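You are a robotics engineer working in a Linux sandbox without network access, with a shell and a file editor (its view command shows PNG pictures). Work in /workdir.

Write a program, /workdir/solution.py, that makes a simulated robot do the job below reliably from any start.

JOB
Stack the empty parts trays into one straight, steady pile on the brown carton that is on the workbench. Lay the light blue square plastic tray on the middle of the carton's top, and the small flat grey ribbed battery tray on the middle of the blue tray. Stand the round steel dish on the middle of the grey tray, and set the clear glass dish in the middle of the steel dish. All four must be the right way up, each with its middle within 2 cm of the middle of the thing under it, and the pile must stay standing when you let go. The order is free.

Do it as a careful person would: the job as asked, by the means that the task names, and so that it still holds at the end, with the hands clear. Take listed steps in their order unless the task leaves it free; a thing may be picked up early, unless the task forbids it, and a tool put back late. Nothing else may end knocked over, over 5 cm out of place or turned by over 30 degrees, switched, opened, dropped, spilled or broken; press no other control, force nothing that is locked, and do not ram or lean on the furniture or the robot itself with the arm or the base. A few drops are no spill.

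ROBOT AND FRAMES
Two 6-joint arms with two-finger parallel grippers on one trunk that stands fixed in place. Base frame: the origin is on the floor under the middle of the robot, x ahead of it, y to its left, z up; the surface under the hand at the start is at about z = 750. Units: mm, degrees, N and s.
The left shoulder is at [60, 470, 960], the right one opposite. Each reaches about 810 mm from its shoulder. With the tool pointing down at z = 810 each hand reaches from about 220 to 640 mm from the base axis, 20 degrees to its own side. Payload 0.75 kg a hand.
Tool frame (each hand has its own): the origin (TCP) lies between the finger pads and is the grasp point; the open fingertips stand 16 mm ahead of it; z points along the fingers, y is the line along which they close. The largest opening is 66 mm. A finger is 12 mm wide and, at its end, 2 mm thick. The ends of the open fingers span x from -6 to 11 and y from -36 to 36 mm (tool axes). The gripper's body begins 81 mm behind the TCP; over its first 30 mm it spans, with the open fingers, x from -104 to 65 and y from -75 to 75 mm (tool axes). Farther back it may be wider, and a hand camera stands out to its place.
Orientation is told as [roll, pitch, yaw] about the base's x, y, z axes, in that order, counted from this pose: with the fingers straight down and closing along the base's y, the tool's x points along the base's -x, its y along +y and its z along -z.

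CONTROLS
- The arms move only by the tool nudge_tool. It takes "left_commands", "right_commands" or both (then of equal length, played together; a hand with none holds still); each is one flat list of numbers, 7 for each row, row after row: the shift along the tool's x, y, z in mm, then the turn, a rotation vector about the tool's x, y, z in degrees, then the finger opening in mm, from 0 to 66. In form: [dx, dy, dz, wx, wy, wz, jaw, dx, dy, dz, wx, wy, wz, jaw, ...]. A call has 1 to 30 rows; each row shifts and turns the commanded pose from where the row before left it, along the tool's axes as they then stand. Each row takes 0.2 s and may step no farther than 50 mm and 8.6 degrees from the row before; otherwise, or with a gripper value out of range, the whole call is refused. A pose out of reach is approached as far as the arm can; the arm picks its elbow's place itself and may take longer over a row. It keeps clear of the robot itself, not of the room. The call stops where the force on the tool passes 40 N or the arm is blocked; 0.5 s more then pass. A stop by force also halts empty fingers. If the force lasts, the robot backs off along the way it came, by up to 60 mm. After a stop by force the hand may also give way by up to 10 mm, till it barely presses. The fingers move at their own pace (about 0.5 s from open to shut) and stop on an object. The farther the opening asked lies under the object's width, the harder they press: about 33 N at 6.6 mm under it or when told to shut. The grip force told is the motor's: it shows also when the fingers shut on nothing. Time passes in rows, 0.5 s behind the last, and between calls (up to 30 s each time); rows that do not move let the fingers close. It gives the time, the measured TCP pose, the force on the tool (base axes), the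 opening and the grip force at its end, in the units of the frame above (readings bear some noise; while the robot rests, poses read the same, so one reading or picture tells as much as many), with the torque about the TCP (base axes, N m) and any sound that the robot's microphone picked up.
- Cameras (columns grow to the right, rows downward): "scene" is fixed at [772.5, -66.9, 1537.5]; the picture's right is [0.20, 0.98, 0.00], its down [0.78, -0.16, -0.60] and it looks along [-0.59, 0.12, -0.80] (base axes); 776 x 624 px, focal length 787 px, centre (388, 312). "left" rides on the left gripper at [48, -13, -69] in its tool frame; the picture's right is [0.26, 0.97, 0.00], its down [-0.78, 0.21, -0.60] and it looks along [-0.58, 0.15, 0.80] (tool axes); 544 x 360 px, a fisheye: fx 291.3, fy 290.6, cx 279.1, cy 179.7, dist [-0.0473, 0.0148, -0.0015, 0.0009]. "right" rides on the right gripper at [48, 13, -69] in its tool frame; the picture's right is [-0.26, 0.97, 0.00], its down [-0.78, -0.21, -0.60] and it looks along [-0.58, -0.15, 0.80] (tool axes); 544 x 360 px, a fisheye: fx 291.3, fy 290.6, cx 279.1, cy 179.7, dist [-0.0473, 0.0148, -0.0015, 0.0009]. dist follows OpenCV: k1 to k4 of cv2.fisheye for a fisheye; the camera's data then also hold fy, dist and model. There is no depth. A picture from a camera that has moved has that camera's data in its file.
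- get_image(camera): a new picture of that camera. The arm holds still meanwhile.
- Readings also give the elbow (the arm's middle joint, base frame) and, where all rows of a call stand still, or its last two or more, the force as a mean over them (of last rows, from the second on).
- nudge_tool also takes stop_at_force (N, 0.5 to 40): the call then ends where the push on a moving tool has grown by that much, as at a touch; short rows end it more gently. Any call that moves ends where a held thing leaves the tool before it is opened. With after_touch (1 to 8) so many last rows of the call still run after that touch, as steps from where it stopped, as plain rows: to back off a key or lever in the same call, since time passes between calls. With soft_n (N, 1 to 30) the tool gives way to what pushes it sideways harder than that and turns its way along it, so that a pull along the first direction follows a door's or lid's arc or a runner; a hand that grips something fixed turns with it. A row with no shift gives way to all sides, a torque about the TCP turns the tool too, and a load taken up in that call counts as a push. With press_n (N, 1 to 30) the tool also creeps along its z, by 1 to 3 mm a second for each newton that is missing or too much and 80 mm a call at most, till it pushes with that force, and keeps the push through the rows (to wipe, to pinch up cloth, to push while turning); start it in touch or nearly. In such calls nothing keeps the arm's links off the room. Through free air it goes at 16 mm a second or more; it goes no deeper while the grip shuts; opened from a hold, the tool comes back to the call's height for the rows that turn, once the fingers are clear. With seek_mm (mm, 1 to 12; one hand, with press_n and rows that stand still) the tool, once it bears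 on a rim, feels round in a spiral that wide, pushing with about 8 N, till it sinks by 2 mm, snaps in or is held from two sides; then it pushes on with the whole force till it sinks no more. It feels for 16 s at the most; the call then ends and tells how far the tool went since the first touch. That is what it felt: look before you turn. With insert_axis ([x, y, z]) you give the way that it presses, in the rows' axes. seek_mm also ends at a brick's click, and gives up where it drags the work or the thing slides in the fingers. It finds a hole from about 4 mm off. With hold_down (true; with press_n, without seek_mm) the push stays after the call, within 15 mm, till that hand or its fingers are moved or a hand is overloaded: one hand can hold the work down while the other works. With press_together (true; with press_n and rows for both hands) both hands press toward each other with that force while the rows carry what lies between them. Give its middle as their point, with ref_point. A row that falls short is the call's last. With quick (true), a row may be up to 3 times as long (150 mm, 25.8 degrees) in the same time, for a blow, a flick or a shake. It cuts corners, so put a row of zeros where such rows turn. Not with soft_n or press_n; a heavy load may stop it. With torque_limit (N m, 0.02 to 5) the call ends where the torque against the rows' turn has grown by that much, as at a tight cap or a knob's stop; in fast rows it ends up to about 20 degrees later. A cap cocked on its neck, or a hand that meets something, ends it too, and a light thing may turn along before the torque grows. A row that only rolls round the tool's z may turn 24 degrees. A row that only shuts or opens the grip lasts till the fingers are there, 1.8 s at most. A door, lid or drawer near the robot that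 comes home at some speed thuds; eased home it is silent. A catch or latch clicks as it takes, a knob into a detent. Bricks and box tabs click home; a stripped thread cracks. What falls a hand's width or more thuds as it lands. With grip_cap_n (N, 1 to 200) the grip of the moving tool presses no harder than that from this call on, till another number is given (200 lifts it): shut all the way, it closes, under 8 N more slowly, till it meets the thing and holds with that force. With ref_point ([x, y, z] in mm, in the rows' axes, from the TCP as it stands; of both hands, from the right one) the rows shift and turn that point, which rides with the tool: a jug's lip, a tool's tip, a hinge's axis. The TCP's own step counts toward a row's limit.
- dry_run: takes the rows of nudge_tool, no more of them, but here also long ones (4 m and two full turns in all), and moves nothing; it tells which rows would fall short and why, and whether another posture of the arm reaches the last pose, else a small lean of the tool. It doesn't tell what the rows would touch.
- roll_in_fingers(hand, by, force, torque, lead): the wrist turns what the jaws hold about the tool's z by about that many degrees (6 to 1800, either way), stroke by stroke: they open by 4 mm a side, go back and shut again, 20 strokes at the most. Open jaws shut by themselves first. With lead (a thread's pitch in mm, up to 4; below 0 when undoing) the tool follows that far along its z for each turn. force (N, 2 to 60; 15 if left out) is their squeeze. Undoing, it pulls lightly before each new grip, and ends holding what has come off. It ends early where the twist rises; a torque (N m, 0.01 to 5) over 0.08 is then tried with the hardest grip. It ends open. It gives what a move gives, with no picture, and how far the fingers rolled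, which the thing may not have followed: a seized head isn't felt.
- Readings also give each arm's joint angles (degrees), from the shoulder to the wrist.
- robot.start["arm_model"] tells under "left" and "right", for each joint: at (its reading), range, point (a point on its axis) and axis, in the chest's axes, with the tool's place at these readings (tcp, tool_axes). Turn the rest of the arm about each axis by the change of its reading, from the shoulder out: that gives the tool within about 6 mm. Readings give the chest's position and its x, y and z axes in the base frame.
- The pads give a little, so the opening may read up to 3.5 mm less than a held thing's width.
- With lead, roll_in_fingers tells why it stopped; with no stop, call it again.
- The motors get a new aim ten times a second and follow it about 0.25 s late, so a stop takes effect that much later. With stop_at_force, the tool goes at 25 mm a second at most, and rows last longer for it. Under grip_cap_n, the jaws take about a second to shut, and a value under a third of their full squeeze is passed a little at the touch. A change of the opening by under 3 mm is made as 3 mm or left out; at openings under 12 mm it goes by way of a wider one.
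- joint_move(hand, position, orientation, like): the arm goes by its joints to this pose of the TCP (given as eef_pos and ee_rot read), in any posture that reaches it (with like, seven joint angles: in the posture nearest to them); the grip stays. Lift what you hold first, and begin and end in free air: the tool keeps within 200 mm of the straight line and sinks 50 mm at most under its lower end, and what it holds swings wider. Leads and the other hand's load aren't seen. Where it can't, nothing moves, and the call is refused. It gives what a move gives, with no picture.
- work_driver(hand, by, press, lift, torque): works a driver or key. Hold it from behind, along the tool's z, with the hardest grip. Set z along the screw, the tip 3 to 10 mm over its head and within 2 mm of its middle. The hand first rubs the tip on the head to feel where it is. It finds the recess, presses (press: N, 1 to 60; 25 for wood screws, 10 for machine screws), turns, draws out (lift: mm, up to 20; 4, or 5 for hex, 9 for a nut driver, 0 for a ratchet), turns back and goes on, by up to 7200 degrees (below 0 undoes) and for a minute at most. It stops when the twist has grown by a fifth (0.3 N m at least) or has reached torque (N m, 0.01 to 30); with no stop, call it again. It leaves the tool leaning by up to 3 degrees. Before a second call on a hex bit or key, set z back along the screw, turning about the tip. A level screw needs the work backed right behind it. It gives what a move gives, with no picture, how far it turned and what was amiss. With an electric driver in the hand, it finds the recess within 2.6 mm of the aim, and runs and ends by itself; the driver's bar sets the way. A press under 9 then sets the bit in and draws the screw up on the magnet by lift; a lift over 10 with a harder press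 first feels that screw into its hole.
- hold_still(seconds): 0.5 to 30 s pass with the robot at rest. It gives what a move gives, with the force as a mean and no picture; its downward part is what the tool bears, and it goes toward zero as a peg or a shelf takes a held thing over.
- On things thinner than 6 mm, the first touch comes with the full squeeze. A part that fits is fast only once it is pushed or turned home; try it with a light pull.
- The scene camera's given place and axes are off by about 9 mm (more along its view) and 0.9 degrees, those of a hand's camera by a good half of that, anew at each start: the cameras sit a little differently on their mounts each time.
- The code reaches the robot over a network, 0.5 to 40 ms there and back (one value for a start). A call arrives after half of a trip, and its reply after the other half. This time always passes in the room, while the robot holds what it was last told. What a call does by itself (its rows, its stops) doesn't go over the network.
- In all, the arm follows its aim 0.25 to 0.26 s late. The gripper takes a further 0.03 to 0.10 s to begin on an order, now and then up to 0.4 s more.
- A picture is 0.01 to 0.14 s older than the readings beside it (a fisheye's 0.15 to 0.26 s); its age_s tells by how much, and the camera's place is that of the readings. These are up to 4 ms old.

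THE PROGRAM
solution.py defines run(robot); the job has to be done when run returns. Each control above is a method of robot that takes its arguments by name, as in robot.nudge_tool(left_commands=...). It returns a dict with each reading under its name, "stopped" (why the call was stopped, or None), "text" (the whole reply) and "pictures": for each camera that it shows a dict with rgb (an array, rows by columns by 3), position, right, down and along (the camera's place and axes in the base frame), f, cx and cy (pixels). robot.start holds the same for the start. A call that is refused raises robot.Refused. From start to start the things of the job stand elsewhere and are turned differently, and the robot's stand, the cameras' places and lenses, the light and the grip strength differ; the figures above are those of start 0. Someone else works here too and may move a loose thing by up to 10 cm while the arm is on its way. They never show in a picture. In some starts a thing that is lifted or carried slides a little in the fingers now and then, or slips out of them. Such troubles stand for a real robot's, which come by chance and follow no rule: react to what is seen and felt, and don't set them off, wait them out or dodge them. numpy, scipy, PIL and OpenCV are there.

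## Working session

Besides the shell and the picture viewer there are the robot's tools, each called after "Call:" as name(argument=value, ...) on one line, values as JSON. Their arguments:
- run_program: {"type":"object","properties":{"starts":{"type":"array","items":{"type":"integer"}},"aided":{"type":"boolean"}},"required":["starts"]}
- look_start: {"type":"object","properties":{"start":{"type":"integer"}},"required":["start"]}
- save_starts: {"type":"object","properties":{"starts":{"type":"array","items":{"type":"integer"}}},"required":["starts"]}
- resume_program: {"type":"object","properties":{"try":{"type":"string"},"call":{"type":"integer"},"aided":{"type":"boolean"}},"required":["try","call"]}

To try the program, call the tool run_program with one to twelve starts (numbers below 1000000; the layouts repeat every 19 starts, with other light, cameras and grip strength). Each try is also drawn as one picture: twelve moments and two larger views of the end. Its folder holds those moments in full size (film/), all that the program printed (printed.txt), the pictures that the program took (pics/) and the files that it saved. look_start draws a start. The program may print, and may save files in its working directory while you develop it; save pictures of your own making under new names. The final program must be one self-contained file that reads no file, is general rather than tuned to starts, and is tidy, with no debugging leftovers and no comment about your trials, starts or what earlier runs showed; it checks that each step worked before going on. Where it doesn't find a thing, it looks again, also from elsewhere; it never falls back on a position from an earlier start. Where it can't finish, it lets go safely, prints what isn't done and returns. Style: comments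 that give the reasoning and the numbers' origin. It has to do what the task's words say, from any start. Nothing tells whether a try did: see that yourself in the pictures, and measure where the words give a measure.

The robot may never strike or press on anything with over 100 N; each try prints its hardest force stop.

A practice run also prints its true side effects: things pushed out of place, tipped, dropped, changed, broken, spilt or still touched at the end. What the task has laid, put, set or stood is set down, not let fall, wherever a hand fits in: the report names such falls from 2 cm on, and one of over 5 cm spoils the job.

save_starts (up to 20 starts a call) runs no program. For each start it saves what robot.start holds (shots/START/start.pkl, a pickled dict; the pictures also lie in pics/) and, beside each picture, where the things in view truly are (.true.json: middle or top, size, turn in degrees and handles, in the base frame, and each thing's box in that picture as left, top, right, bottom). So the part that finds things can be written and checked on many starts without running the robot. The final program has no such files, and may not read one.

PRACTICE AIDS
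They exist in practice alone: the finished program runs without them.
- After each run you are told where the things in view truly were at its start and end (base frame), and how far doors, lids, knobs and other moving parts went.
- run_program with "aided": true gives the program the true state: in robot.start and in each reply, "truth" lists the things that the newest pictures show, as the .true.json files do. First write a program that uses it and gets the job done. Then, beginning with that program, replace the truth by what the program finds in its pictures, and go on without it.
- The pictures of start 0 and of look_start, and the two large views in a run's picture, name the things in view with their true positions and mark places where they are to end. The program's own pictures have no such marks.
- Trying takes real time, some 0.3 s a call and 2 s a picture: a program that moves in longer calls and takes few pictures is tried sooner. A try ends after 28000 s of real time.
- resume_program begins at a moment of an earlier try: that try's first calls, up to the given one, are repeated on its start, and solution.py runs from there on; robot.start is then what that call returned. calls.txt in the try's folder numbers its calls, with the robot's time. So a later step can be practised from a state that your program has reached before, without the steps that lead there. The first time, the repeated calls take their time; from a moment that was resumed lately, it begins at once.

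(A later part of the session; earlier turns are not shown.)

```bash
cd /workdir; cat src/60_job.py
```

```text
# ---------------------------------------------------------------------------------------------------------------------
# The job

TRIES = 10                  # for each layer: room for several mishaps, a search, and a detour over a free spot
ON_PILE = BENCH + 45        # higher than the reel, lower than the carton
PINCH = level(3.5, 0, 12)   # where the pads bear, in the tool frame; a held thing slides and turns about this


class Hold:
    """A thing in the fingers. taken (as it was gripped or last slid) and pose (as last seen) are in the tool frame."""

    def __init__(self, arm, thing, origin, taken, way_out):
        self.arm, self.thing, self.origin, self.way_out = arm, thing, origin, way_out
        self.taken = self.pose = taken
        self.score = 0.7
        self.view = None


class Job:
    def __init__(self, robot):
        self.robot = robot
        self.arms = [Arm(robot, side) for side in ('left', 'right')]
        self.either = dict.fromkeys(self.arms, 0)
        self.where = {}             # thing -> pose where it was last seen or left
        self.pile = [CARTON]        # the layers that are in place
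        self.handled = set()        # these may have been left, or have fallen, on the pile
        self.lost = set()           # these have to be searched for
        self.failed = []            # plans for the present layer that have not worked out
        self.in_vain = []           # places at which the hand has reached for the present layer without getting it
        self.scene_shift = None     # how far the scene camera is off from the hands' cameras
        self.held = None
        self.tries = dict.fromkeys(ORDER, 0)

    def layers(self):
        """The pile, and whatever lies on it that has yet to be put right."""
        loose = [thing for thing in ORDER[len(self.pile):] if not (self.held and thing is self.held.thing)]
        return self.pile + [thing for thing in loose if thing in self.where and self.where[thing].p[2] > ON_PILE]

    # Moving about.

    def skyline(self):
        """The highest top on the bench; at least that of the blue tray on its reel, seen or not."""
        return max([BENCH + REEL.height + BLUE.height] + [pose.p[2] + thing.height for thing, pose in self.where.items()
                                                          if not (self.held and thing is self.held.thing)])

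    def travel(self, arm, pose, jaw=None):
        """Up, across and down, 30 mm over everything: the arm may sag by 10 mm and what it holds may droop."""
        hang = arm.tool.p[2] - self.held.thing.body(arm.tool @ self.held.pose)[:, 2].min() if self.held else 20
        height = max(self.skyline() + hang + 30, min(arm.tool.p[2], pose.p[2]))
        speed = 110 if self.held else 200
        if arm.tool.beside(pose) > 25 or np.abs(pose.minus(arm.tool)[3:]).max() > 15:
            if arm.tool.p[2] < height - 5:
                arm.move(arm.tool.raised(height - arm.tool.p[2]), speed=80, within=8)
            if pose.p[2] < height - 5:
                arm.move(pose.raised(height - pose.p[2]), jaw, speed)
                speed = 80
        arm.move(pose, jaw, speed)

    def park(self, arm):
        """To its own side, out of the way of the other arm and of the scene camera.

        A camera that stands beside the bench looks right across that place, so on its side the arm swings outward.
        """
        pose = Pose(DOWN, [310, 400 * arm.sign, 960])
        x, y, _ = self.robot.start['pictures']['scene']['position']
        if arm.shoulder[0] < x < 700 and y * arm.sign > 450:
            pose = Pose(turn([0, 0, 50 * arm.sign]) @ DOWN, [190, 640 * arm.sign, 980])
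        if arm.tool.beside(pose) > 30 and not (self.held and self.held.arm is arm):
            self.travel(arm, pose, 66)

    def look_at(self, arm, point, distance, swing=0):
        self.park(next(other for other in self.arms if other is not arm))
        self.travel(arm, look_pose(arm, np.array(point, float), distance, swing), 66)
        return arm.look()

    def arm_near(self, y):
        return self.arms[int(y < 0)]

    # Finding things.

    def scene(self):
        picture = self.robot.get_image(camera='scene')['pictures']['scene']
        view = View(picture, camera_of(picture).moved((0, 0, 0) if self.scene_shift is None else self.scene_shift))
        view.wood = view.bench_tint()
        return view

    def sightings(self, view, thing):
        """(fit, height of its support) for everything in the picture that may be this thing, best first."""
        places = [(BENCH, WORKSPACE, WOOD)]
        if thing is BLUE:
            places.append((BENCH + REEL.height, WORKSPACE, WOOD))
        if thing in self.handled:
            for layer in self.pile:
                at = self.where[layer].p
                region = at[:2] + np.outer([-1, 1], [layer.radius] * 2)
                places.append((at[2] + layer.seat, region, WOOD if layer is CARTON else PILE))
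        # The pile hides part of the carton, but its blue tray is easy to spot and tells where the carton is.
        load = {layer: self.where[CARTON].inv() @ self.where[layer] for layer in self.layers()[1:] if thing is CARTON}
        bodies = [layer.body(pose) for layer, pose in load.items()]
        found, last = [], self.where.get(thing)
        for z, region, ground in places:
            guesses = list(likely_poses(view, thing, z, region))
            if last and abs(last.p[2] - z) < 4:
                # Near its last place, also allow for the camera being 15 mm higher or lower than it is thought.
                near = last.p[:2] + [[-60, -60], [60, 60]]
                guesses += [last] + [at for off in (-15, 0, 15) for at in likely_poses(view, thing, z + off, near, 2)]
            if BLUE in load:
                guesses += [pose @ load[BLUE].inv() for pose in likely_poses(view, BLUE, z + CARTON.height)]
            found += [(candidate, z) for candidate in search(view, thing, z, guesses, ground, bodies)]
        # What the hand has twice reached for in vain may be something else that only looks like the thing.
        found = [pair for pair in found if thing in self.pile
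                 or sum(pair[0].pose.beside(place) < 40 for place in self.in_vain) < 2]
        return sorted(found, key=lambda pair: 0.004 * abs(pair[0].pose.p[2] - pair[1]) - quality(pair[0]))

    def note(self, thing, pose):
        """Keeps the pose; of the yaws that look alike it takes the one nearest to the yaw so far."""
        before = self.where.get(thing, pose)
        turned = before.yaw - pose.yaw
        pose = pose @ level(0, 0, 0, wrap(turned) - (0 if thing.round else wrap(turned, 180)))
        if thing is CARTON:
            self.shift_pile(pose @ before.inv())
        if thing is BLUE and thing not in self.handled and pose.p[2] > BENCH + 30:
            self.where[REEL] = level(*pose.p[:2], BENCH)
        self.where[thing] = pose

    def shift_pile(self, shift, lowest=0):
        for layer in self.where.keys() & self.layers()[lowest:]:
            self.where[layer] = shift @ self.where[layer]

    def survey(self, view, thing):
        """Notes roughly where the thing is; False unless the picture leaves little doubt."""
        for found, z in self.sightings(view, thing)[:1]:
            self.note(thing, level(*found.pose.p[:2], z, found.pose.yaw))
            return found.score > 0.58
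        return False

    def search_views(self):
        """The scene camera with both arms out of its way, then the hands' cameras over the bench, middle first."""
        for arm in self.arms:
            self.park(arm)
        yield self.scene()
        for ys in ((0, 150, 300), (-150, -300), (450,), (-450,)):
            for x, y in itertools.product((320, 480), ys):
                yield self.look_at(self.arm_near(y), (x, y, BENCH), 320)

    def find(self, thing):
        """Searches till a likely place is borne out from close by. From afar, a weak score is worth a look."""
        checked = []
        for i, view in enumerate(self.search_views()):
            for found, z in self.sightings(view, thing):
                if found.score > (0.5 if i else 0.35) and all(found.pose.beside(other) > 40 for other in checked):
                    checked.append(found.pose)
                    self.note(thing, level(*found.pose.p[:2], z, found.pose.yaw))
                    if self.inspect(self.arm_near(found.pose.p[1]), thing):
                        return True
        self.lost.add(thing)
        self.in_vain = []           # since it is nowhere else, those places deserve another try
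        return False

    def settle(self, arm, view, thing, found, z, yaw=None):
        """Notes the thing's pose from a close view. What is known to stand level also corrects the arm's readings."""
        if z > ON_PILE:         # it may lie askew there
            self.note(thing, found.pose if found.pose.tilt > 3 else level(*found.pose.p, found.pose.yaw))
        elif thing is GLASS:    # its rim is too faint to learn from
            self.note(thing, level(*found.pose.p[:2], z))
        else:
            self.note(thing, arm.learn_level(view, found, z, yaw))

    def inspect(self, arm, thing, swing=0):
        """Measures the thing with the hand's camera from close by; returns that view, or None if it is not there.

        If it does not show, the hand looks once more from farther off and from another side. If it shows far from
        the middle of the picture, or the camera turns out to be tilted, it is looked at afresh.
        """
        missed = False
        self.lost.add(thing)
        for looks in range(1, 6):
            before = self.where[thing]
            top = before.p + [0, 0, thing.height]
            view = self.look_at(arm, top, 150 + 1.25 * thing.radius + 80 * missed, swing + 25 * missed)
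            # On the bench there are loops of cord and the like to rule out, and a bright steel rim is plain anywhere.
            # The carton and the pile's other layers are partly hidden or have less contrast.
            sure = [(found, z) for found, z in self.sightings(view, thing) if found.score > (
                0.65 if thing is STEEL or (thing is not CARTON and z < ON_PILE) else 0.48 if missed else 0.6)]
            if not sure and missed:
                return None
            missed = not sure
            if missed:
                continue
            found, z = sure[0]
            # Of a thing that has stayed in place, the yaw is known too, and shows how the hand is truly turned.
            turned = wrap(before.yaw - found.pose.yaw, 180)
            untouched = not thing.round and abs(turned) < 10 and found.pose.beside(before) < 45
            self.settle(arm, view, thing, found, z, found.pose.yaw + turned if untouched else None)
            step = (self.where[thing].p - before.p) * [1, 1, 0]
            if self.scene_shift is None and thing is CARTON and np.linalg.norm(step) < 50:
                self.scene_shift = step
                for other in set(self.where) - {thing} - self.handled:
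                    self.where[other] = self.where[other].moved(step)
            if np.linalg.norm(step) < 45 and (found.pose.tilt < 3 or looks > 1):
                self.lost.remove(thing)
                return view
        return None

    def inspect_pile(self, arm):
        """Measures every layer that shows. Unless the top one sits well from one of two sides, it is to be redone."""
        layers = self.layers()
        for swing in (0, -25):
            view = self.inspect(arm, CARTON, swing) or self.find(CARTON) and self.inspect(arm, CARTON, swing)
            if not view:
                raise Trouble('the pile cannot be checked, as the carton is not seen')
            for i, layer in enumerate(self.pile[1:], 1):
                rest = view.without(*(upper.body(self.where[upper]) for upper in layers[i + 1:]))
                pose, tilt = self.where[layer], 4 if layer is GLASS else 0.9
                found = track(rest, layer, believe(pose, (4, 4, 2, tilt, tilt, 3)), PILE, around(pose, 6))
                # Of a covered grey tray only the corners show, which is too little to go by.
                top, plain = layer is layers[-1], found.score > 0.6 and found.seen > 0.35 and layer is not GREY
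                if self.sits_well(layer, found) if top else plain:
                    self.shift_pile(level(*found.pose.p[:2], pose.p[2], found.pose.yaw) @ pose.inv(), i)
                    if top:
                        return
            if layers != self.pile or self.pile == [CARTON]:
                return
        top = self.pile.pop()
        raise Trouble(f'the {top} does not sit well on the {top.under}')

    def sits_well(self, thing, found):
        """Within half of the 20 mm allowed, at its height, and level; the glass may lean a little in the steel's flare.

        Since each new grip is a risk too, 16 mm will do from the third try on.
        """
        under = self.where[thing.under]
        slack = 1 if self.tries[thing] < 3 else 1.6
        off, high = found.pose.beside(under), found.pose.p[2] - under.p[2] - thing.under.seat
        return (found.score > 0.45 and off < 10 * slack and abs(high) < 5 * slack
                and found.pose.tilt < (8 if thing is GLASS else 4.5) * slack)

    # Planning.

    def seat_goals(self, thing):
        """The thing's seats with their costs. The blue tray's yaw fixes that of the grey one, so it also bears the
        cost of bringing that; and it had best lie square with the carton, as every sixth seat does."""
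        goals = seats(thing, self.where[thing.under])
        if thing is not BLUE or GREY not in self.where:
            return [(goal, 0) for goal in goals]
        onward = [best_plan(self.either, GREY, self.where[GREY], [(seat, 0) for seat in seats(GREY, goal)], self.where)
                  for goal in goals[:12]]   # the other twelve look the same
        return [(goal, min(onward[i % 12].cost, 9) + 1.5 * (i % 6 > 0)) for i, goal in enumerate(goals)]

    def free_spots(self, thing, near):
        """Places on the bench with room for the thing and a finger, nearest first."""
        view = self.scene()
        spots = [np.array([x, y, BENCH]) for x in range(250, 560, 20) for y in range(-400, 401, 20)]
        taken = []
        for spot in sorted(spots, key=lambda spot: np.linalg.norm(spot[:2] - near)):
            if (all(np.linalg.norm(spot - other) > 50 for other in taken)
                    and all(other.gap(at.raised(BENCH - at.p[2]), [spot])[0] > thing.radius + 25
                            for other, at in self.where.items() if other is not thing)
                    and is_bare(view, spot, thing.radius + 15)):
                taken.append(spot)
                yield spot

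    def plan(self, thing, arms):
        """Straight to the pile, unless that takes both a stretched arm and a steep lean (together a cost of 6.5).

        Then it may be better to go by way of a free spot in front of the robot, where either arm can take over.
< truncated lines 267-298 >
...    arm.move(above(gap), speed=40, within=1.5)
            view, pose = arm.look(), self.where[thing]
            tilt = 0.5 if thing is GLASS else 1.5
            found = track(view, thing, believe(pose, (7, 7, 3, tilt, tilt, 3)), ground, around(pose, 8))
            if found.score < least or spread(found.weight) > 3 or found.pose.beside(pose) > 22:
                raise Trouble(f'the {thing} is no longer under the hand')
            self.settle(arm, view, thing, found, pose.p[2])
            if gap == 5 and arm.tool.beside(above(gap)) < 3:
                break
        # The aim lies 1.5 mm deep, because friction lets the arm stop short by about that much.
        goal = above(-grip.depth - 1.5)
        arm.move(goal, speed=30, touching=True)
        if arm.tool.p[2] > goal.p[2] + 4 + grip.depth / 3:
            raise Trouble(f'the fingers did not get down beside the wall of the {thing}')
        arm.set_jaw(grip.shut)
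        self.handled.add(thing)
        # The jaws centre the thing between them, but how deep they have it is as it came out.
        taken = plan.grasp.inv()
        taken.p[2] = (arm.tool.inv() @ self.where[thing]).p[2]
        self.held = Hold(arm, thing, self.where[thing], taken, plan.grasp.R.T @ plan.way_out)
        # The steel is too thin to be told from nothing for certain; there the picture after the lift decides alone.
        if not grip.width[0] < arm.opening < grip.width[1] and thing is not STEEL:
            self.let_go(self.held.origin.p[2])
            raise Trouble(f'the fingers shut to {arm.opening:.1f} mm, which is not the {thing}')
        arm.move(arm.tool.raised(22), speed=40, within=8)
        self.confirm_hold()
        self.in_vain = []

    def check_hold(self, ground=UNKNOWN):
        """Measures how the thing sits in the fingers now, and keeps the view; False if it is not seen there.

        It is taken to sit as it was gripped unless the picture clearly fits better if it has slid, which it can do
        along the pads (x and z) and about the line of closing (y). A poor fit may come from its moving just then,
        so the hand waits and looks again, and is content with less each time.
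        """
        held = self.held
        for least in (held.score - 0.15, 0.55, 0.45):
            view, tool = held.arm.look(), held.arm.tool
            pinch, taken = tool @ PINCH, tool @ held.taken
            firm = track(view, held.thing, believe(taken, (2.5, 0.7, 1.5, 2, 1.5, 1), pinch), ground, [])
            slides = [pinch @ level(0, 0, 0).moved((x, 0, z, 0, angle, 0)) @ PINCH.inv() @ held.taken
                      for x, z, angle in itertools.product((-6, 0, 6), (0, 5), (-12, 0, 12))]
            slid = track(view, held.thing, believe(taken, (5, 1, 4, 4, 6, 2), pinch), ground,
                         slides if firm.score < held.score - 0.08 else [firm.pose])
            found = slid if slid.score > firm.score + 0.06 else firm
            if found.score > least:
                held.pose, held.score = tool.inv() @ found.pose, max(found.score, 0.7)
                held.taken = held.pose if found is slid else held.taken
                held.view = view
                return True
            held.arm.set_jaw(held.thing.grip.shut)
        return False

    def confirm_hold(self):
        if not self.check_hold():
            raise Trouble(f'the {self.held.thing} is not seen in the fingers')

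    def over(self, goal, height):
        """The tool's pose that has the held thing level at that height over its goal."""
        return goal.raised(height) @ self.held.pose.inv()

    def choose_goal(self, goals):
        """The goal that is most comfortable with the present grasp, and whether it is in reach (else the first)."""
        arm, thing = self.held.arm, self.held.thing
        costs = [grasp_cost(arm, thing, goal, self.held.pose.inv(), self.where) + extra
                 if easy_way(arm, arm.tool, self.over(goal, 0)) else np.inf for goal, extra in goals]
        return goals[np.argmin(costs)][0], min(costs) < np.inf

    # Setting down.

    def marks(self):
        """The layers by which the pile is sighted, each with the last view less whatever covers that layer."""
        held = self.held
        for mark in {BLUE: [CARTON], GLASS: [BLUE, STEEL]}.get(held.thing, [BLUE, CARTON]):
            covers = [layer.body(self.where[layer]) for layer in self.pile[self.pile.index(mark) + 1:]]
            if mark is not STEEL:   # that is seen through the glass
                covers.append(held.thing.body(held.arm.tool @ held.pose))
            yield mark, held.view.without(*covers)

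    def sight_pile(self, weight):
        """Corrects the pile's place by a new picture; returns the new weight, or None if the picture disagrees.

        The pictures on the way down add up, since one alone may show the pile's edges in only one direction.
        Between them the readings drift by about a millimetre.
        """
        self.confirm_hold()
        fixed = False
        for mark, view in self.marks():
            if mark is CARTON and fixed:
                break
            before = self.where[mark]
            belief = Belief(before, loosened(weight, (1.2, 1.2, 1, 0.3, 0.3, 0.5)))
            found = track(view, mark, belief, PILE, around(before, 7))
            if found.seen > 0.08 and found.score > mark.sure:
                self.shift_pile(level(*found.pose.p[:2], before.p[2], found.pose.yaw) @ before.inv())
                weight, fixed = found.weight, spread(found.weight) < 2
            elif found.seen > 0.08 and not fixed:
                return None
        return weight

    def vantage(self, goal, poor):
        """A tool pose 50 mm over the goal, but so far aside that the held thing leaves the pile's edges in view.

        It keeps away from the poor poses, from which the pile did not show: there the hand's shadow may lie on it.
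        """
        arm, thing = self.held.arm, self.held.thing
        mark = CARTON if thing is BLUE else BLUE
        blind = self.held.view.without(thing.body(self.held.view.camera @ arm.mount.inv() @ self.held.pose))

        def shown(pile):
            """The share of the edges in view that runs in the direction in which there are fewest."""
            along = mark.top[blind.free(blind.project(pile(mark.top[:, :3]))), 3:5]
            return np.linalg.eigvalsh(along.T @ along)[0] / len(mark.top)

        def worth(offset):
            """Half a side in each direction is enough, even if the pile is 10 mm off; then near and easy is best."""
            tool = self.over(goal.moved(offset), 50)
            blind.camera = tool @ arm.mount
            least = min(shown(pile) for pile in around(self.where[mark], 10))
            return (min(least, 0.12) - np.linalg.norm(offset) / 2000 - min(strain(arm, tool), 20) / 200
                    - 0.05 * sum(tool.beside(other) < 45 for other in poor))

        offsets = [(r * np.cos(a), r * np.sin(a), 0) for r in (0, 25, 50, 75) for a in np.radians(range(0, 360, 30))
                   if goal.p[0] + r * np.cos(a) - thing.radius > PLATFORM_FRONT + 15]
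        return self.over(goal.moved(max(offsets, key=worth, default=(0, 0, 0))), 50)

    def line_up(self, seat, weight, confirmed):
        """Brings the held thing to 6 mm over the rim below it; False if a picture on the way shows the pile elsewhere.

        seat is in the carton's frame. Once the pile has twice been sighted in the same place (confirmed), a poor
        picture from close over it is put down to the hand's shadow.
        """
        arm, thing = self.held.arm, self.held.thing
        rim = thing.under.height - thing.under.seat
        for gap in (25, 6, 6, 6, 6):
            close = gap == 6
            arm.move(self.over(self.where[CARTON] @ seat, rim + gap), speed=40 if close else 60,
                     within=1.5 if close else 4)
            sighted = self.sight_pile(weight)
            if sighted is None and not confirmed:
                return False
            weight = weight if sighted is None else sighted
            # What has to go in between walls has 6 mm of room at the least; a third of that is used.
            error = (arm.tool @ self.held.pose).minus(self.where[CARTON] @ seat)
            if close and np.hypot(*error[:2]) < (2 if rim else 3) and np.abs(error[3:]).max() < 3:
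                break
        return True

    def lower(self, goal):
        """Lowers the held thing till it stands; returns how far above the goal it has come to rest.

        The force reading is too coarse to feel that, but the arm stays behind its aim. The arm is soft (0.7 N a
        millimetre), so even the deepest aim presses with only some newtons.
        """
        arm = self.held.arm
        for depth in (3, 6, 9):
            aim = self.over(goal, -depth)
            arm.move(aim, speed=30, touching=True)
            if arm.tool.p[2] > aim.p[2] + 2.5:
                break
        self.check_hold(PILE if goal.p[2] > ON_PILE else UNKNOWN)
        return (arm.tool @ self.held.pose).p[2] - goal.p[2]

    def let_go(self, z):
        """Opens just enough, and draws the fingers out along the wall."""
        arm, thing, way_out = self.held.arm, self.held.thing, self.held.way_out
        pose = arm.tool @ self.held.pose
        self.where[thing], self.held = level(*pose.p[:2], z, pose.yaw), None
        arm.relax()
        arm.set_jaw(arm.opening + thing.grip.release)
        arm.move(arm.tool.moved(arm.tool.R @ way_out * (thing.grip.depth + 20)), speed=40)

    def stack(self, goal):
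        """Sets the held thing on the pile, which may have been moved since it was last seen."""
        arm, thing = self.held.arm, self.held.thing
        seat, last_seen, poor = self.where[CARTON].inv() @ goal, None, []
        for _ in range(5):
            before = self.where[CARTON]
            self.travel(arm, self.vantage(before @ seat, poor))
            weight = self.sight_pile(believe(before, (7, 7, 2, 1, 1, 2)).weight)
            if weight is None or spread(weight) > 4 or self.where[CARTON].beside(before) > 22:
                # It is not there: go back the way that the thing came, so that the scene camera can see the pile.
                poor.append(arm.tool)
                self.note(CARTON, before)
                self.travel(arm, self.over(self.held.origin, self.skyline() + 50 - self.held.origin.p[2]))
                if not self.survey(self.scene(), CARTON):
                    self.note(CARTON, before)
                    raise Trouble('the pile is not seen')
                goal, in_reach = self.choose_goal(self.seat_goals(thing))
                if not in_reach:
                    raise Trouble(f'the pile is out of reach as the {thing} is held')
                seat = self.where[CARTON].inv() @ goal
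                continue
            confirmed, last_seen = last_seen and self.where[CARTON].beside(last_seen) < 4, self.where[CARTON]
            if self.line_up(seat, weight, confirmed):
                # Heights are seen to about 3 mm. A grey tray caught on the blue one's wall is only 5.5 mm too high.
                goal = self.where[CARTON] @ seat
                if -6 < self.lower(goal) < (4 if thing is GREY else 6.5):
                    self.let_go(goal.p[2])
                    self.pile.append(thing)
                    return
        raise Trouble(f'the {thing} does not go down onto its seat')

    def set_aside(self, goal):
        """Sets the held thing down at goal, or on the bench if the support that was there has gone."""
        self.travel(self.held.arm, self.over(goal, 20))
        self.check_hold()
        if self.lower(goal) < -6:
            goal = level(*goal.p[:2], BENCH, goal.yaw)
            self.lower(goal)
        self.let_go(goal.p[2])

    def free_hand(self):
        """What a hand still holds goes back where it came from, or to a free spot if the pile stands there."""
        if not self.held:
            return
        thing, origin = self.held.thing, self.held.origin
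        if self.held.arm.opening < thing.grip.width[0]:     # it has slipped out
            self.held = None
            self.lost.add(thing)
            return
        goals = [(origin, 100)]     # so costly that any free spot in reach comes first
        if CARTON.gap(self.where[CARTON], thing.body(origin)).min() < 5:
            goals += [(level(*spot, yaw), 0) for spot in itertools.islice(self.free_spots(thing, origin.p[:2]), 6)
                      for yaw in range(0, 360, 30)]
        self.set_aside(self.choose_goal(goals)[0])

    # The whole.

    def add(self, thing):
        """One try at the next layer, from whatever state the last one has left."""
        self.tries[thing] += 1
        self.free_hand()
        for missing in [other for other in ORDER if other in self.lost]:
            if not self.find(missing) and missing in (CARTON, thing):
                raise Trouble(f'the {missing} is nowhere to be seen')
        # The arm that carries has to see both the pile and the thing itself, since each arm has its own errors. If
        # the close look speaks clearly for the other arm, that takes over, once.
        arm = self.plan(thing, self.either).arm or self.arm_near(self.where[thing].p[1])
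        for loyalty in (1.5, np.inf):
            self.inspect_pile(arm)
            if not self.inspect(arm, thing):
                raise Trouble(f'the {thing} is not where it was last seen')
            plan = self.plan(thing, {other: 0 if other is arm else loyalty for other in self.arms})
            if plan.arm is None:
                raise Trouble(f'neither arm can take the {thing} to the pile')
            if plan.arm is arm:
                break
            arm = plan.arm
        self.failed.append(plan)    # till it has worked
        self.pick(plan, thing)
        if plan.goal.p[2] < ON_PILE:
            self.set_aside(plan.goal)
        else:
            self.stack(plan.goal)
            self.inspect_pile(arm)
        self.failed = []

    def attempt(self, step, *arguments):
        try:
            step(*arguments)
        except (Trouble, self.robot.Refused) as trouble:
            print(f'Trouble: {trouble}.')

    def run(self):
        for arm in self.arms:
            self.attempt(self.park, arm)
        view = self.scene()
        self.lost = {thing for thing in ORDER if not self.survey(view, thing)}
        while len(self.pile) < len(ORDER) and self.tries[ORDER[len(self.pile)]] < TRIES:
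            self.attempt(self.add, ORDER[len(self.pile)])
        for _ in range(3):          # nothing is held by now, unless the last try has failed
            self.attempt(self.free_hand)
        for arm in self.arms:
            self.attempt(self.park, arm)
        for thing in ORDER[1:]:
            if thing not in self.pile or self.where[thing].beside(self.where[thing.under]) > 20:
                print(f'Not done: the {thing} is not on the middle of the {thing.under}.')


def run(robot):
    Job(robot).run()
```

```bash
cd /workdir; sed -n 262,302p src/60_job.py; cat src/10_geometry.py src/20_things.py
```

```text
    def plan(self, thing, arms):
        """Straight to the pile, unless that takes both a stretched arm and a steep lean (together a cost of 6.5).

        Then it may be better to go by way of a free spot in front of the robot, where either arm can take over.
        """
        start, goals = self.where[thing], self.seat_goals(thing)
        direct = best_plan(arms, thing, start, goals, self.where, self.failed)
        if direct.cost - min(extra for _, extra in goals) < 6.5:
            return direct
        stops = []
        for spot in itertools.islice(self.free_spots(thing, (330, 0)), 4):
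            for yaw in range(0, 180, 180 if thing.round else 30):
                onward = best_plan(self.either, thing, level(*spot, yaw), goals, self.where).cost
                if onward < direct.cost - 2:
                    stops += [(level(*spot, yaw + more), onward) for more in range(0, 360, 30 if thing.round else 180)]
        detour = best_plan(arms, thing, start, stops, self.where, self.failed)
        return detour if detour.cost < direct.cost + 2 else direct

    # Taking and holding.

    def pick(self, plan, thing):
        """Steers the fingertips by sight to 5 mm over the wall, goes down astride it, pinches it and lifts."""
        arm, grip = plan.arm, thing.grip
        ground = PILE if self.where[thing].p[2] > ON_PILE else WOOD
        # If a try at this very place has failed before, the thing has not been moved; it only shows poorly here.
        least = Thing.sure if any(self.where[thing].beside(place) < 10 for place in self.in_vain) else thing.sure
        self.in_vain.append(self.where[thing])     # till it has worked

        def above(gap):
            pose = self.where[thing]
            return (pose @ plan.grasp).moved(pose.R @ plan.way_out * (grip.depth + gap))

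        self.travel(arm, above(18), grip.opening)
        for gap in (18, 5, 5, 5):
            if gap < 18:
                arm.move(above(gap), speed=40, within=1.5)
            view, pose = arm.look(), self.where[thing]
            tilt = 0.5 if thing is GLASS else 1.5
            found = track(view, thing, believe(pose, (7, 7, 3, tilt, tilt, 3)), ground, around(pose, 8))
            if found.score < least or spread(found.weight) > 3 or found.pose.beside(pose) > 22:
"""Stacks the blue tray, the grey tray, the steel dish and the glass dish on the carton.

The arms' readings are off by millimetres and degrees, the scene camera by centimetres, and there is no depth.
So every thing is measured by fitting its known edges to a picture, and what decides is always seen in one
picture of the hand's camera: first the thing beside the fingers, then the held thing over the pile. Errors of
the readings shift both alike and drop out.

For each layer, from the bottom up: look at the pile and at the thing, choose arm and grasp, pinch a wall (the
things are all wider than the jaws open), look how it sits in the fingers, line it up, lower it till it stands,
let go, and look whether it sits well. A step that fails raises Trouble; the hand is then freed and the layer is
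begun again from what the cameras show.

Units are mm and degrees. Poses are in the base frame unless a comment says otherwise.
"""
import copy
import itertools
from collections import namedtuple

import cv2
import numpy as np
from scipy.spatial.transform import Rotation

BENCH = 750.0                       # height of the bench top
DOWN = np.diag([-1.0, 1.0, -1.0])   # the tool's axes at roll = pitch = yaw = 0


class Trouble(Exception):
    """A step did not work out; the message says what was seen or felt."""


# ---------------------------------------------------------------------------------------------------------------------
# Poses

def turn(vector):
    return Rotation.from_rotvec(vector, degrees=True).as_matrix()


def turn_of(R):
    return Rotation.from_matrix(R).as_rotvec(degrees=True)


def wrap(angle, period=360):
    return (angle + period / 2) % period - period / 2


class Pose:
    """A frame with axes R and origin p. Calling it maps points out of the frame."""

    def __init__(self, R, p):
        self.R, self.p = np.array(R, float), np.array(p, float)

    def __matmul__(self, other):
        return Pose(self.R @ other.R, self.R @ other.p + self.p)

    def __call__(self, points):
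        return np.asarray(points) @ self.R.T + self.p

    def inv(self):
        # Not the transpose: with that, rounding errors would double each time that one pose corrects another.
        R = np.linalg.inv(self.R)
        return Pose(R, -R @ self.p)

    def moved(self, step):
        """Shifted by step[:3] and turned about its own origin by step[3:], in outer axes."""
        return Pose(turn(step[3:]) @ self.R if len(step) > 3 else self.R, self.p + step[:3])

    def raised(self, height):
        return self.moved([0, 0, height])

    def minus(self, other):
        """The step that moves the other pose onto this one."""
        return np.r_[self.p - other.p, turn_of(self.R @ other.R.T)]

    def beside(self, other):
        """The horizontal distance."""
        return np.linalg.norm(self.p[:2] - other.p[:2])

    @property
    def yaw(self):
        return np.degrees(np.arctan2(self.R[1, 0] - self.R[0, 1], self.R[0, 0] + self.R[1, 1]))

    @property
    def tilt(self):
        return np.degrees(np.arccos(np.clip(self.R[2, 2], -1, 1)))


def level(x, y, z, yaw=0):
    return Pose(turn([0, 0, yaw]), [x, y, z])


# ---------------------------------------------------------------------------------------------------------------------
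# The things. Each has its frame in the middle of its underside; the sizes are measured on the things.

# An edge is a table of points: x, y, z, the edge's direction, and how it looks. Edges run anticlockwise, so that
# "inside" is on their left. The looks: any contrast; bluer inside than the wood or cardboard outside; less blue
# inside; darker inside; a thin dark line; a thin light line.
ANY, BLUER, GREYER, DARKER, DARK_LINE, LIGHT_LINE = range(6)
# The ground against which a thing is seen. Cardboard counts as wood; behind a held thing there may be anything.
WOOD, PILE, UNKNOWN = range(3)


def segment(a, b, look=ANY, step=3):
    a, b = np.array(a, float), np.array(b, float)
    length = np.linalg.norm(b - a)
    n = max(2, round(length / step))
    points = a + (b - a) * ((np.arange(n) + 1) / (n + 1))[:, None]
    return np.column_stack([points, np.tile((b - a) / length, (n, 1)), np.full(n, look)])


def circle(radius, z, look=ANY, n=90):
    a = np.arange(n) * 2 * np.pi / n
    c, s, one = np.cos(a), np.sin(a), np.ones(n)
    return np.column_stack([radius * c, radius * s, z * one, -s, c, 0 * one, look * one])


def corners(hx, hy):
    return [(hx, -hy), (hx, hy), (-hx, hy), (-hx, -hy)]


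def rectangle(hx, hy, z, look=ANY, step=3):
    c = corners(hx, hy)
    return np.vstack([segment((*c[i - 1], z), (*c[i], z), look, step) for i in range(4)])


def box_edges(eye, half, heights, look):
    """A box's outline as seen from eye, and the top edges inside it; heights are those of its x and its y sides."""
    c = corners(*half)
    facing = [eye[0] > half[0], eye[1] > half[1], eye[0] < -half[0], eye[1] < -half[1]]
    z = [0 if facing[i] else heights[i % 2] for i in range(4)]
    outline = [segment((*c[i], z[i]), (*c[(i + 1) % 4], z[i]), look) for i in range(4)]
    outline += [segment((*c[i], z[i - 1]), (*c[i], z[i]), look) for i in range(4) if abs(z[i] - z[i - 1]) > 10]
    creases = [segment((*c[i], heights[i % 2]), (*c[(i + 1) % 4], heights[i % 2])) for i in range(4) if facing[i]]
    return outline, creases


Grip = namedtuple('Grip', [
    'walls',    # where it can be pinched: direction of the wall -> its distance from the middle
    'back',     # how far along the wall, toward the robot, the fingers are set from its middle
    'slope',    # the wall's slope from upright; the hand is rolled by as much, so that the thing hangs level
    'tip',      # height of the fingertips over the thing's underside
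    'depth',    # how far they then are below the top of the wall
    'opening',  # of the jaws on the way down: about 10 mm of room on each side of the wall
    'shut',     # the opening asked for: far enough under the width for the full squeeze
    'width',    # the range in which the opening reads when the wall is held; empty jaws read 0
    'release',  # how far the jaws open to let go; little on the trays, which a finger on their floor drags along
])


class Thing:
    """A part of the pile.

    half, height: half its length and width (or its radius), and its height.
    seat: how far over its underside the next layer comes to rest.
    top: its upper edges, by which it is first spotted.
    edges(eye, ground): the edges that show from eye against that ground.
    blueness: the range of log(blue / red) on it, less that of the wood, wide enough for light and shade.
    blur: how well its edges are defined, in mm.
    sure: the least score that counts as seeing it where it is expected; clean edges allow a higher bar.
    """
    round = False
    under = None
    blur = 0.5
    sure = 0.48

    def __str__(self):
        return self.name

    @property
    def radius(self):
        return self.half[0] if self.round else np.hypot(*self.half)

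    def body(self, pose):
        """Points whose convex hull is the thing."""
        if self.round:
            outline = circle(self.half[0], 0, n=24)[:, :2]
        else:
            outline = [*corners(*self.half), *rectangle(*self.half, 0, step=15)[:, :2]]
        return pose([(x, y, z) for x, y in outline for z in (0, self.height)])

    def gap(self, pose, points):
        """How far each point lies outside the thing, sideways or above."""
        q = pose.inv()(points)
        side = np.hypot(q[:, 0], q[:, 1]) - self.half[0] if self.round else (np.abs(q[:, :2]) - self.half).max(1)
        return np.maximum(side, q[:, 2] - self.height)


class Carton(Thing):
    name, half, height, seat = 'carton', (55, 75), 50, 50
    top = rectangle(55, 75, 50, step=1.5)
    blueness = (-0.7, 0.02)

    def edges(self, eye, ground):
        outline, creases = box_edges(eye, self.half, (50, 50), ANY)
        return np.vstack(outline + creases)


class BlueTray(Thing):
    """Its wall is 4 mm thick and stands only 5.5 mm over its floor, so the inner finger goes right down to that."""
    name, half, height, seat = 'blue tray', (52, 45), 14, 8.5
    top = np.vstack([rectangle(52, 45, 14, step=1.5), rectangle(48, 41, 14, step=1.5)])
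    blueness = (0.2, 1.2)
    sure = 0.62
    grip = Grip(walls={0: 43, 90: 50, 180: 43, 270: 50}, back=0, slope=0, tip=10.5, depth=5,
                opening=22, shut=0, width=(1.2, 6), release=10)

    def edges(self, eye, ground):
        outline, _ = box_edges(eye, (51.8, 44.8), (13.8, 13.8), BLUER)
        return np.vstack(outline + [rectangle(48, 41, 13.8, DARKER, 5)])


class GreyTray(Thing):
    """A 3 mm plate with five ribs. It is held across the inner three, which keeps the fingers within its outline
    and so clear of the blue tray's wall."""
    name, half, height, seat = 'grey tray', (32, 42), 8, 8
    ribs = -41, -20.5, 0, 20.5, 41
    top = np.vstack([segment((-32, y, 8), (32, y, 8), step=1.5) for y in ribs]
                    + [segment((x, -42, 8), (x, 42, 8), step=1) for x in (-32, 32)])
    blueness = (0.12, 0.9)
    sure = 0.58
    grip = Grip(walls={0: 0, 180: 0}, back=15, slope=0, tip=5, depth=5,
                opening=60, shut=30, width=(38, 45), release=6)

    def edges(self, eye, ground):
        outline, _ = box_edges(eye, self.half, (3, 8), {WOOD: BLUER, PILE: GREYER, UNKNOWN: ANY}[ground])
        if ground == PILE:
            # The blue tray's walls and shadows run alongside, so only colour and the ribs' lit tops are to go by.
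            ribs = [segment((-32, y, 8), (32, y, 8), LIGHT_LINE, 6) for y in self.ribs]
            return np.vstack(outline + ribs)
        # A rib is 2 mm thick, and it is its near edge that shows.
        ribs = [y + np.sign(eye[1] - y) for y in self.ribs[1:-1]]
        return np.vstack(outline + [segment((-32, y, 8), (32, y, 8), step=6) for y in ribs])


class SteelDish(Thing):
    """Its wall flares, and the glass dish comes to rest on that wall, not on the bottom."""
    name, half, height, seat, round = 'steel dish', (45, 45), 25, 14.5, True
    top = circle(44.5, 25, n=180)
    blueness = (0.07, 1.2)
    grip = Grip(walls=dict.fromkeys(range(0, 360, 15), 42.5), back=0, slope=18.5, tip=10, depth=15,
                opening=26, shut=0, width=(0.25, 5), release=20)

    def edges(self, eye, ground):
        return circle(45, 25, BLUER if ground == WOOD else ANY)


class GlassDish(Thing):
    """Only its rim shows, as a dark line. It is held high, so that the outer finger stays over the steel rim."""
    name, half, height, seat, round = 'glass dish', (42, 42), 32, None, True
    top = circle(41, 32, n=180)
    blueness = (-0.3, 0.28)
    blur = 1
    grip = Grip(walls=dict.fromkeys(range(0, 360, 15), 40.5), back=0, slope=2, tip=19, depth=13,
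                opening=26, shut=0, width=(1, 6), release=19)

    def edges(self, eye, ground):
        return circle(40.5, 32, DARK_LINE)


class Reel(Thing):
    """The blue tray may lie on it; afterwards it is in the hands' way."""
    name, half, height, round = 'wire reel', (36, 36), 40, True


ORDER = CARTON, BLUE, GREY, STEEL, GLASS = Carton(), BlueTray(), GreyTray(), SteelDish(), GlassDish()
BLUE.under, GREY.under, STEEL.under, GLASS.under = ORDER[:-1]
REEL = Reel()
```

```bash
cd /workdir; cat src/30_vision.py
```

```text
# ---------------------------------------------------------------------------------------------------------------------
# Vision

WORKSPACE = np.array([[150, -560], [690, 560]])     # least and greatest x, y at which a hand can take something


def camera_of(picture):
    axes = np.column_stack([picture['right'], picture['down'], picture['along']])
    return Pose(Rotation.from_matrix(axes).as_matrix(), picture['position'])


def tints(colours):
    """Lightness, blueness and greenness as logarithms, so that exposure and colour cast only add to them."""
    r, g, b = np.moveaxis(np.log(colours), -1, 0)
    return np.stack([(r + g + b) / 3, b - r, g - (r + b) / 2], -1)


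class View:
    """A picture with its camera's pose, the tints of the wood in that camera, and a mask of what is hidden."""

    def __init__(self, picture, camera, wood=(0, 0, 0)):
        # The offset and the blur keep the grain of dark pixels out of the logarithms.
        self.rgb = cv2.GaussianBlur(picture['rgb'].astype(np.float32) + 16, (0, 0), 0.7)
        self.camera = camera
        self.f = np.array([picture['f'], picture.get('fy', picture['f'])])
        self.c = np.array([picture['cx'], picture['cy']])
        self.dist = picture['dist'] if picture.get('model') == 'fisheye' else None
        self.hidden = np.zeros(self.rgb.shape[:2], np.uint8)
        self.wood = wood

    def project(self, points):
        q = (points - self.camera.p) @ self.camera.R
        if self.dist is None:
            return self.c + self.f * q[..., :2] / np.maximum(q[..., 2:], 1)
        r = np.hypot(q[..., :1], q[..., 1:2]) + 1e-9
        a = np.arctan2(r, q[..., 2:])
        return self.c + self.f * q[..., :2] / r * a * np.polyval([*self.dist[::-1], 1], a * a)

    def colours(self, px):
        px = px.astype(np.float32)
        return cv2.remap(self.rgb, px[..., 0], px[..., 1], cv2.INTER_LINEAR, borderMode=cv2.BORDER_REPLICATE)

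    def free(self, px):
        """Which of the pixels lie in the picture and are not hidden."""
        h, w = self.hidden.shape
        ij = np.round(px).astype(int)
        inner = np.clip(ij, 3, [w - 4, h - 4])
        return (ij == inner).all(-1) & (self.hidden[inner[..., 1], inner[..., 0]] == 0)

    def tints_at(self, points):
        px = self.project(points)
        return tints(self.colours(px[None])[0])[self.free(px)]

    def without(self, *bodies):
        """A copy in which whatever lies behind these convex point sets, or within 3 pixels of them, is hidden."""
        view = copy.copy(self)
        view.hidden = self.hidden.copy()
        for points in bodies:
            hull = cv2.convexHull(np.clip(self.project(points), -3000, 3000).astype(np.int32))
            cv2.fillConvexPoly(view.hidden, hull, 1)
            cv2.polylines(view.hidden, [hull], True, 1, 7)
        return view

    def bench_tint(self):
        """Most of the bench is bare, so the median of all but its dark parts is the wood."""
        seen = self.tints_at(np.array([(x, y, BENCH) for x in range(250, 650, 8) for y in range(-450, 450, 8)]))
        return np.median(seen[seen[:, 0] >= np.median(seen[:, 0]) - 0.3], axis=0)


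def edge_peaks(view, px, normal, look, reach):
    """Looks up to reach pixels along each normal for edges of the right look; returns their offsets and strengths."""
    # Half-pixel steps. Each place is judged against what lies 3.5 pixels (7 steps) to either side of it.
    k = np.arange(-reach - 4, reach + 4.1, 0.5)
    at = px[:, None] + k[None, :, None] * normal[:, None]
    profile = view.colours(at)
    slope = ((profile[:, 2:] - profile[:, :-2]) / cv2.blur(profile, (21, 1))[:, 1:-1])[:, 6:-6]
    bluer = slope[..., 2] - slope[..., 0]
    light, blue, _ = np.moveaxis(tints(profile), -1, 0)
    brown_outside = np.clip((0.5 + view.wood[1] - blue[:, :-14]) / 0.2, 0, 1)
    left, right = light[:, :-14], light[:, 14:]
    ridge, lopsided = light[:, 7:-7] - (left + right) / 2, np.abs(left - right) / 4
    # The factors make a plain edge of each look about equally strong.
    response = np.choose(look.astype(int)[:, None], [
        np.sqrt((slope ** 2).mean(2) + bluer ** 2), 1.5 * bluer * brown_outside, -3 * bluer, -slope.mean(2),
        0.5 * (-ridge - lopsided), ridge - lopsided])
    a, b, c = response[:, :-2], response[:, 1:-1], response[:, 2:]
    peak = (b > a) & (b >= c) & (b > 0) & view.free(at[:, 8:-8])
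    where = k[8:-8] + 0.25 * (a - c) / np.minimum(a - 2 * b + c, -1e-6) * peak
    # A change of 6 % a pixel, a little more than the wood's grain has, counts half. The strength levels off at 1,
    # so that a stark edge nearby does not outvote the faint one that is meant.
    return where, peak * b ** 2 / (b ** 2 + 0.06 ** 2)


# A weight is the inverse of a pose's 6 x 6 covariance. A fit's score is how well the edges in view lie on edges in
# the picture (0 to 1; about 0.8 on the thing itself, seldom over 0.5 on anything else), seen is the share of them
# in view, and surprise is the squared distance from the belief in standard deviations.
Belief = namedtuple('Belief', 'pose weight')
Fit = namedtuple('Fit', 'pose weight score seen surprise')


def believe(pose, sigma, frame=None):
    """A belief with these standard deviations along and about the frame's axes (upright at the pose if left out)."""
    frame = frame or level(*pose.p)
    levers = np.radians(np.cross(frame.R.T, pose.p - frame.p)).T
    G = np.block([[frame.R, levers], [np.zeros((3, 3)), frame.R]]) * sigma
    return Belief(pose, np.linalg.inv(G @ G.T))


def loosened(weight, sigma):
    return np.linalg.inv(np.linalg.inv(weight) + np.diag(sigma) ** 2)


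def spread(weight):
    """The standard deviation of the position in its least certain horizontal direction."""
    return np.sqrt(np.linalg.eigvalsh(np.linalg.inv(weight)[:2, :2]).max())


def fit(view, edges, blur, belief, pose, reaches):
    """Moves pose till the edges lie on those in the picture, searching less far (in pixels) in each round."""
    for reach in reaches:
        model = edges(pose.inv()(view.camera.p))
        free = view.free(view.project(pose(model[:, :3])))
        if free.sum() < 12:
            return Fit(pose, belief.weight, 0, 0, 0)
        points, along, look = pose(model[free, :3]), model[free, 3:6] @ pose.R.T, model[free, 6]
        px = view.project(points)
        normal = (view.project(points + 0.1 * along) - px)[:, ::-1] * [1, -1]
        normal /= np.linalg.norm(normal, axis=1, keepdims=True) + 1e-9
        where, strength = edge_peaks(view, px, normal, look, reach)
        by_shift = np.column_stack([((view.project(points + 0.1 * e) - px) * normal).sum(1) * 10 for e in np.eye(3)])
        J = np.hstack([by_shift, np.radians(np.cross(points - pose.p, by_shift))])
        slack = blur * np.linalg.norm(by_shift, axis=1)
        pull = belief.weight @ belief.pose.minus(pose)
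        step = np.zeros(6)
        # Each point is drawn to all the peaks near it, in a narrowing window. Neighbouring points err alike, so a
        # whole outline counts as only 25 measurements; a point without a fair peak counts for little.
        for part in np.linspace(0.6, 0.35, 8):
            window = np.hypot(part * reach, slack / 2)
            w = strength ** 2 * np.exp(-0.5 * ((where - (J @ step)[:, None]) / window[:, None]) ** 2)
            total = w.sum(1)
            trust = total / (total + 0.15) * 25 / len(model) / ((part * reach) ** 2 / 2 + slack ** 2)
            weight = J.T @ (J * trust[:, None]) + belief.weight
            step = np.linalg.solve(weight, J.T @ (trust * (w * where).sum(1) / (total + 1e-9)) + pull)
        pose = pose.moved(step)
    miss = (where - (J @ step)[:, None]) / np.hypot(0.9, slack / 2)[:, None]
    change = pose.minus(belief.pose)
    return Fit(pose, weight, (strength * np.exp(-0.5 * miss ** 2)).max(1).mean(), free.mean(),
               change @ belief.weight @ change)


def quality(found):
    """The score, lowered where little is in view, since a short piece of an outline fits in many places."""
    return found.score * found.seen ** 0.35


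def track(view, thing, belief, ground, starts):
    """The best fit close to a believed pose, with a bias to unsurprising ones; further fits begin at starts."""
    def edges(eye):
        return thing.edges(eye, ground)

    fits = [fit(view, edges, thing.blur, belief, belief.pose, (5, 4, 3))]
    fits += [fit(view, edges, thing.blur, belief, start, (14, 8, 5, 3, 3)) for start in (belief.pose, *starts)]
    return max(fits, key=lambda found: quality(found) - 0.008 * min(found.surprise, 15))


def around(pose, distance):
    return [pose.moved((distance * x, distance * y, 0)) for x, y in ((1, 0), (-1, 0), (0, 1), (0, -1))]


def likely_poses(view, thing, z, region=WORKSPACE, count=6):
    """Where in the region the thing's top edges match best, if it stands level at height z."""
    # The picture is redrawn as seen from above in the plane of those edges, at 1.5 mm a pixel. The match goes by the
    # direction of the edges there (as a doubled angle, which drops their sign), in steps of 3 mm and 5 degrees.
    xs, ys = (np.arange(low - thing.radius, high + thing.radius, 1.5) for low, high in np.transpose(region))
    px = view.project(np.stack(np.broadcast_arrays(xs[:, None], ys[None], z + thing.height), -1))
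    gx, gy = np.gradient(tints(view.colours(px))[..., :2] * view.free(px)[..., None], axis=(0, 1))
    inner = cv2.erode(view.free(px).astype(np.uint8), None)
    xx, yy, xy = ((a * b).sum(2) * inner for a, b in ((gx, gx), (gy, gy), (gx, gy)))
    field = np.dstack([xx - yy, 2 * xy]) / (xx + yy + 0.04 ** 2)[..., None]
    field = cv2.GaussianBlur(field, (0, 0), 1)[::2, ::2].astype(np.float32)
    yaws = np.arange(0, 1 if thing.round else 180, 5)
    half = int(thing.radius / 3) + 2
    match = []
    for yaw in yaws:
        R = turn([0, 0, yaw])
        cells, along = np.round(thing.top[:, :3] @ R[:2].T / 3).astype(int) + half, thing.top[:, 3:6] @ R[:2].T
        template = np.zeros((2 * half + 1, 2 * half + 1, 2), np.float32)
        np.add.at(template, tuple(cells.T), np.c_[along[:, 1] ** 2 - along[:, 0] ** 2, -2 * along.prod(1)])
        match.append(sum(cv2.filter2D(field[..., c], -1, template[..., c], borderType=cv2.BORDER_CONSTANT)
                         for c in (0, 1)))
    match = np.array(match)[:, half:-half, half:-half]
    for _ in range(count):
        a, i, j = np.unravel_index(match.argmax(), match.shape)
        yield level(xs[2 * (i + half)], ys[2 * (j + half)], z, yaws[a])
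        match[np.abs(wrap(yaws - yaws[a], 180)) < 30, max(0, i - 4):i + 5, max(0, j - 4):j + 5] = -np.inf


def has_its_colour(view, thing, pose):
    """Tells the thing from circuit boards, tools and cords of a like outline."""
    grid = np.mgrid[-1:1:19j, -1:1:19j].reshape(2, -1).T * thing.half * (0.6 if thing.round else 0.9)
    inside = view.tints_at(pose(np.c_[grid, np.full(len(grid), thing.height)]))
    if len(inside) < 15:
        return False
    if thing is CARTON:     # a tray that has fallen on it may cover two thirds of its top
        inside = inside[np.argsort(inside[:, 1])[:len(inside) // 3]]
    light, blue, green = np.median(inside, axis=0)
    if thing.round:
        # A magnifying glass is as round as the dishes, but shows the wood within a broad black rim. That rim is
        # darker than the wood around by 0.75 or more; the steel's wall by 0.6 at most, and then the steel is bluer.
        rim, outside = (view.tints_at(pose(np.vstack([circle(r, thing.height)[:, :3] for r in radii])))
                        for radii in ((38, 40, 42, 44), (54, 57, 60)))
        if len(rim) and len(outside):
            rim, outside = np.median(rim, axis=0), np.median(outside, axis=0)
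            if rim[0] < outside[0] - 0.6 and blue < outside[1] + 0.35:
                return False
    if light > 5.52 and thing in (BLUE, STEEL):     # over 234 of 255: the colour is washed out
        return True
    return thing.blueness[0] < blue - view.wood[1] < thing.blueness[1] and abs(green - view.wood[2]) < 0.14


def search(view, thing, z, guesses, ground=WOOD, load=()):
    """The plausible fits of the thing near these poses; load is what stands on it, as points in its own frame."""
    def attempt(pose, reach):
        # Height and tilt are left loose, because the camera's own pose is off. A lone rim says too little on tilt.
        tilt = 0.7 if thing is GLASS else 3
        for reaches in ((reach, 8, 5), (3, 2)):
            belief = believe(level(*pose.p[:2], z, pose.yaw), (12, 12, 8, tilt, tilt, 6))
            rest = view.without(*(pose(body) for body in load))
            found = fit(rest, lambda eye: thing.edges(eye, ground), thing.blur, belief, pose, reaches)
            pose = found.pose
        return found

    def plausible(found):
        rest = view.without(*(found.pose(body) for body in load))
        return (found.seen > 0.4 and found.pose.tilt < 12
                and (ground == PILE or has_its_colour(rest, thing, found.pose)))

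    fits = list(filter(plausible, (attempt(pose, reach) for pose in guesses for reach in (8, 20))))
    if fits:
        # The best one may have caught on a neighbouring edge, so fit again from beside, before and behind it.
        best = max(fits, key=quality).pose
        best = level(*best.p, best.yaw)
        ray = 0.06 * (best.p - view.camera.p)
        again = best, *around(best, 7), best.moved(ray), best.moved(-ray)
        fits += filter(plausible, (attempt(pose, 10) for pose in again))
    return [found for found in fits if found.score > 0.35]


def is_bare(view, centre, radius):
    """Whether nothing but wood shows in that circle on the bench, shadows aside."""
    points = np.vstack([circle(r, 0, n=int(r * 2))[:, :3] for r in np.arange(3, radius, 3)]) + centre
    seen = view.tints_at(points)
    if len(seen) < 0.8 * len(points):
        return False
    odd = (np.abs(seen[:, 1:] - view.wood[1:]) > [0.22, 0.1]).any(1) | (seen[:, 0] < np.median(seen[:, 0]) - 0.45)
    return odd.mean() < 0.01
```

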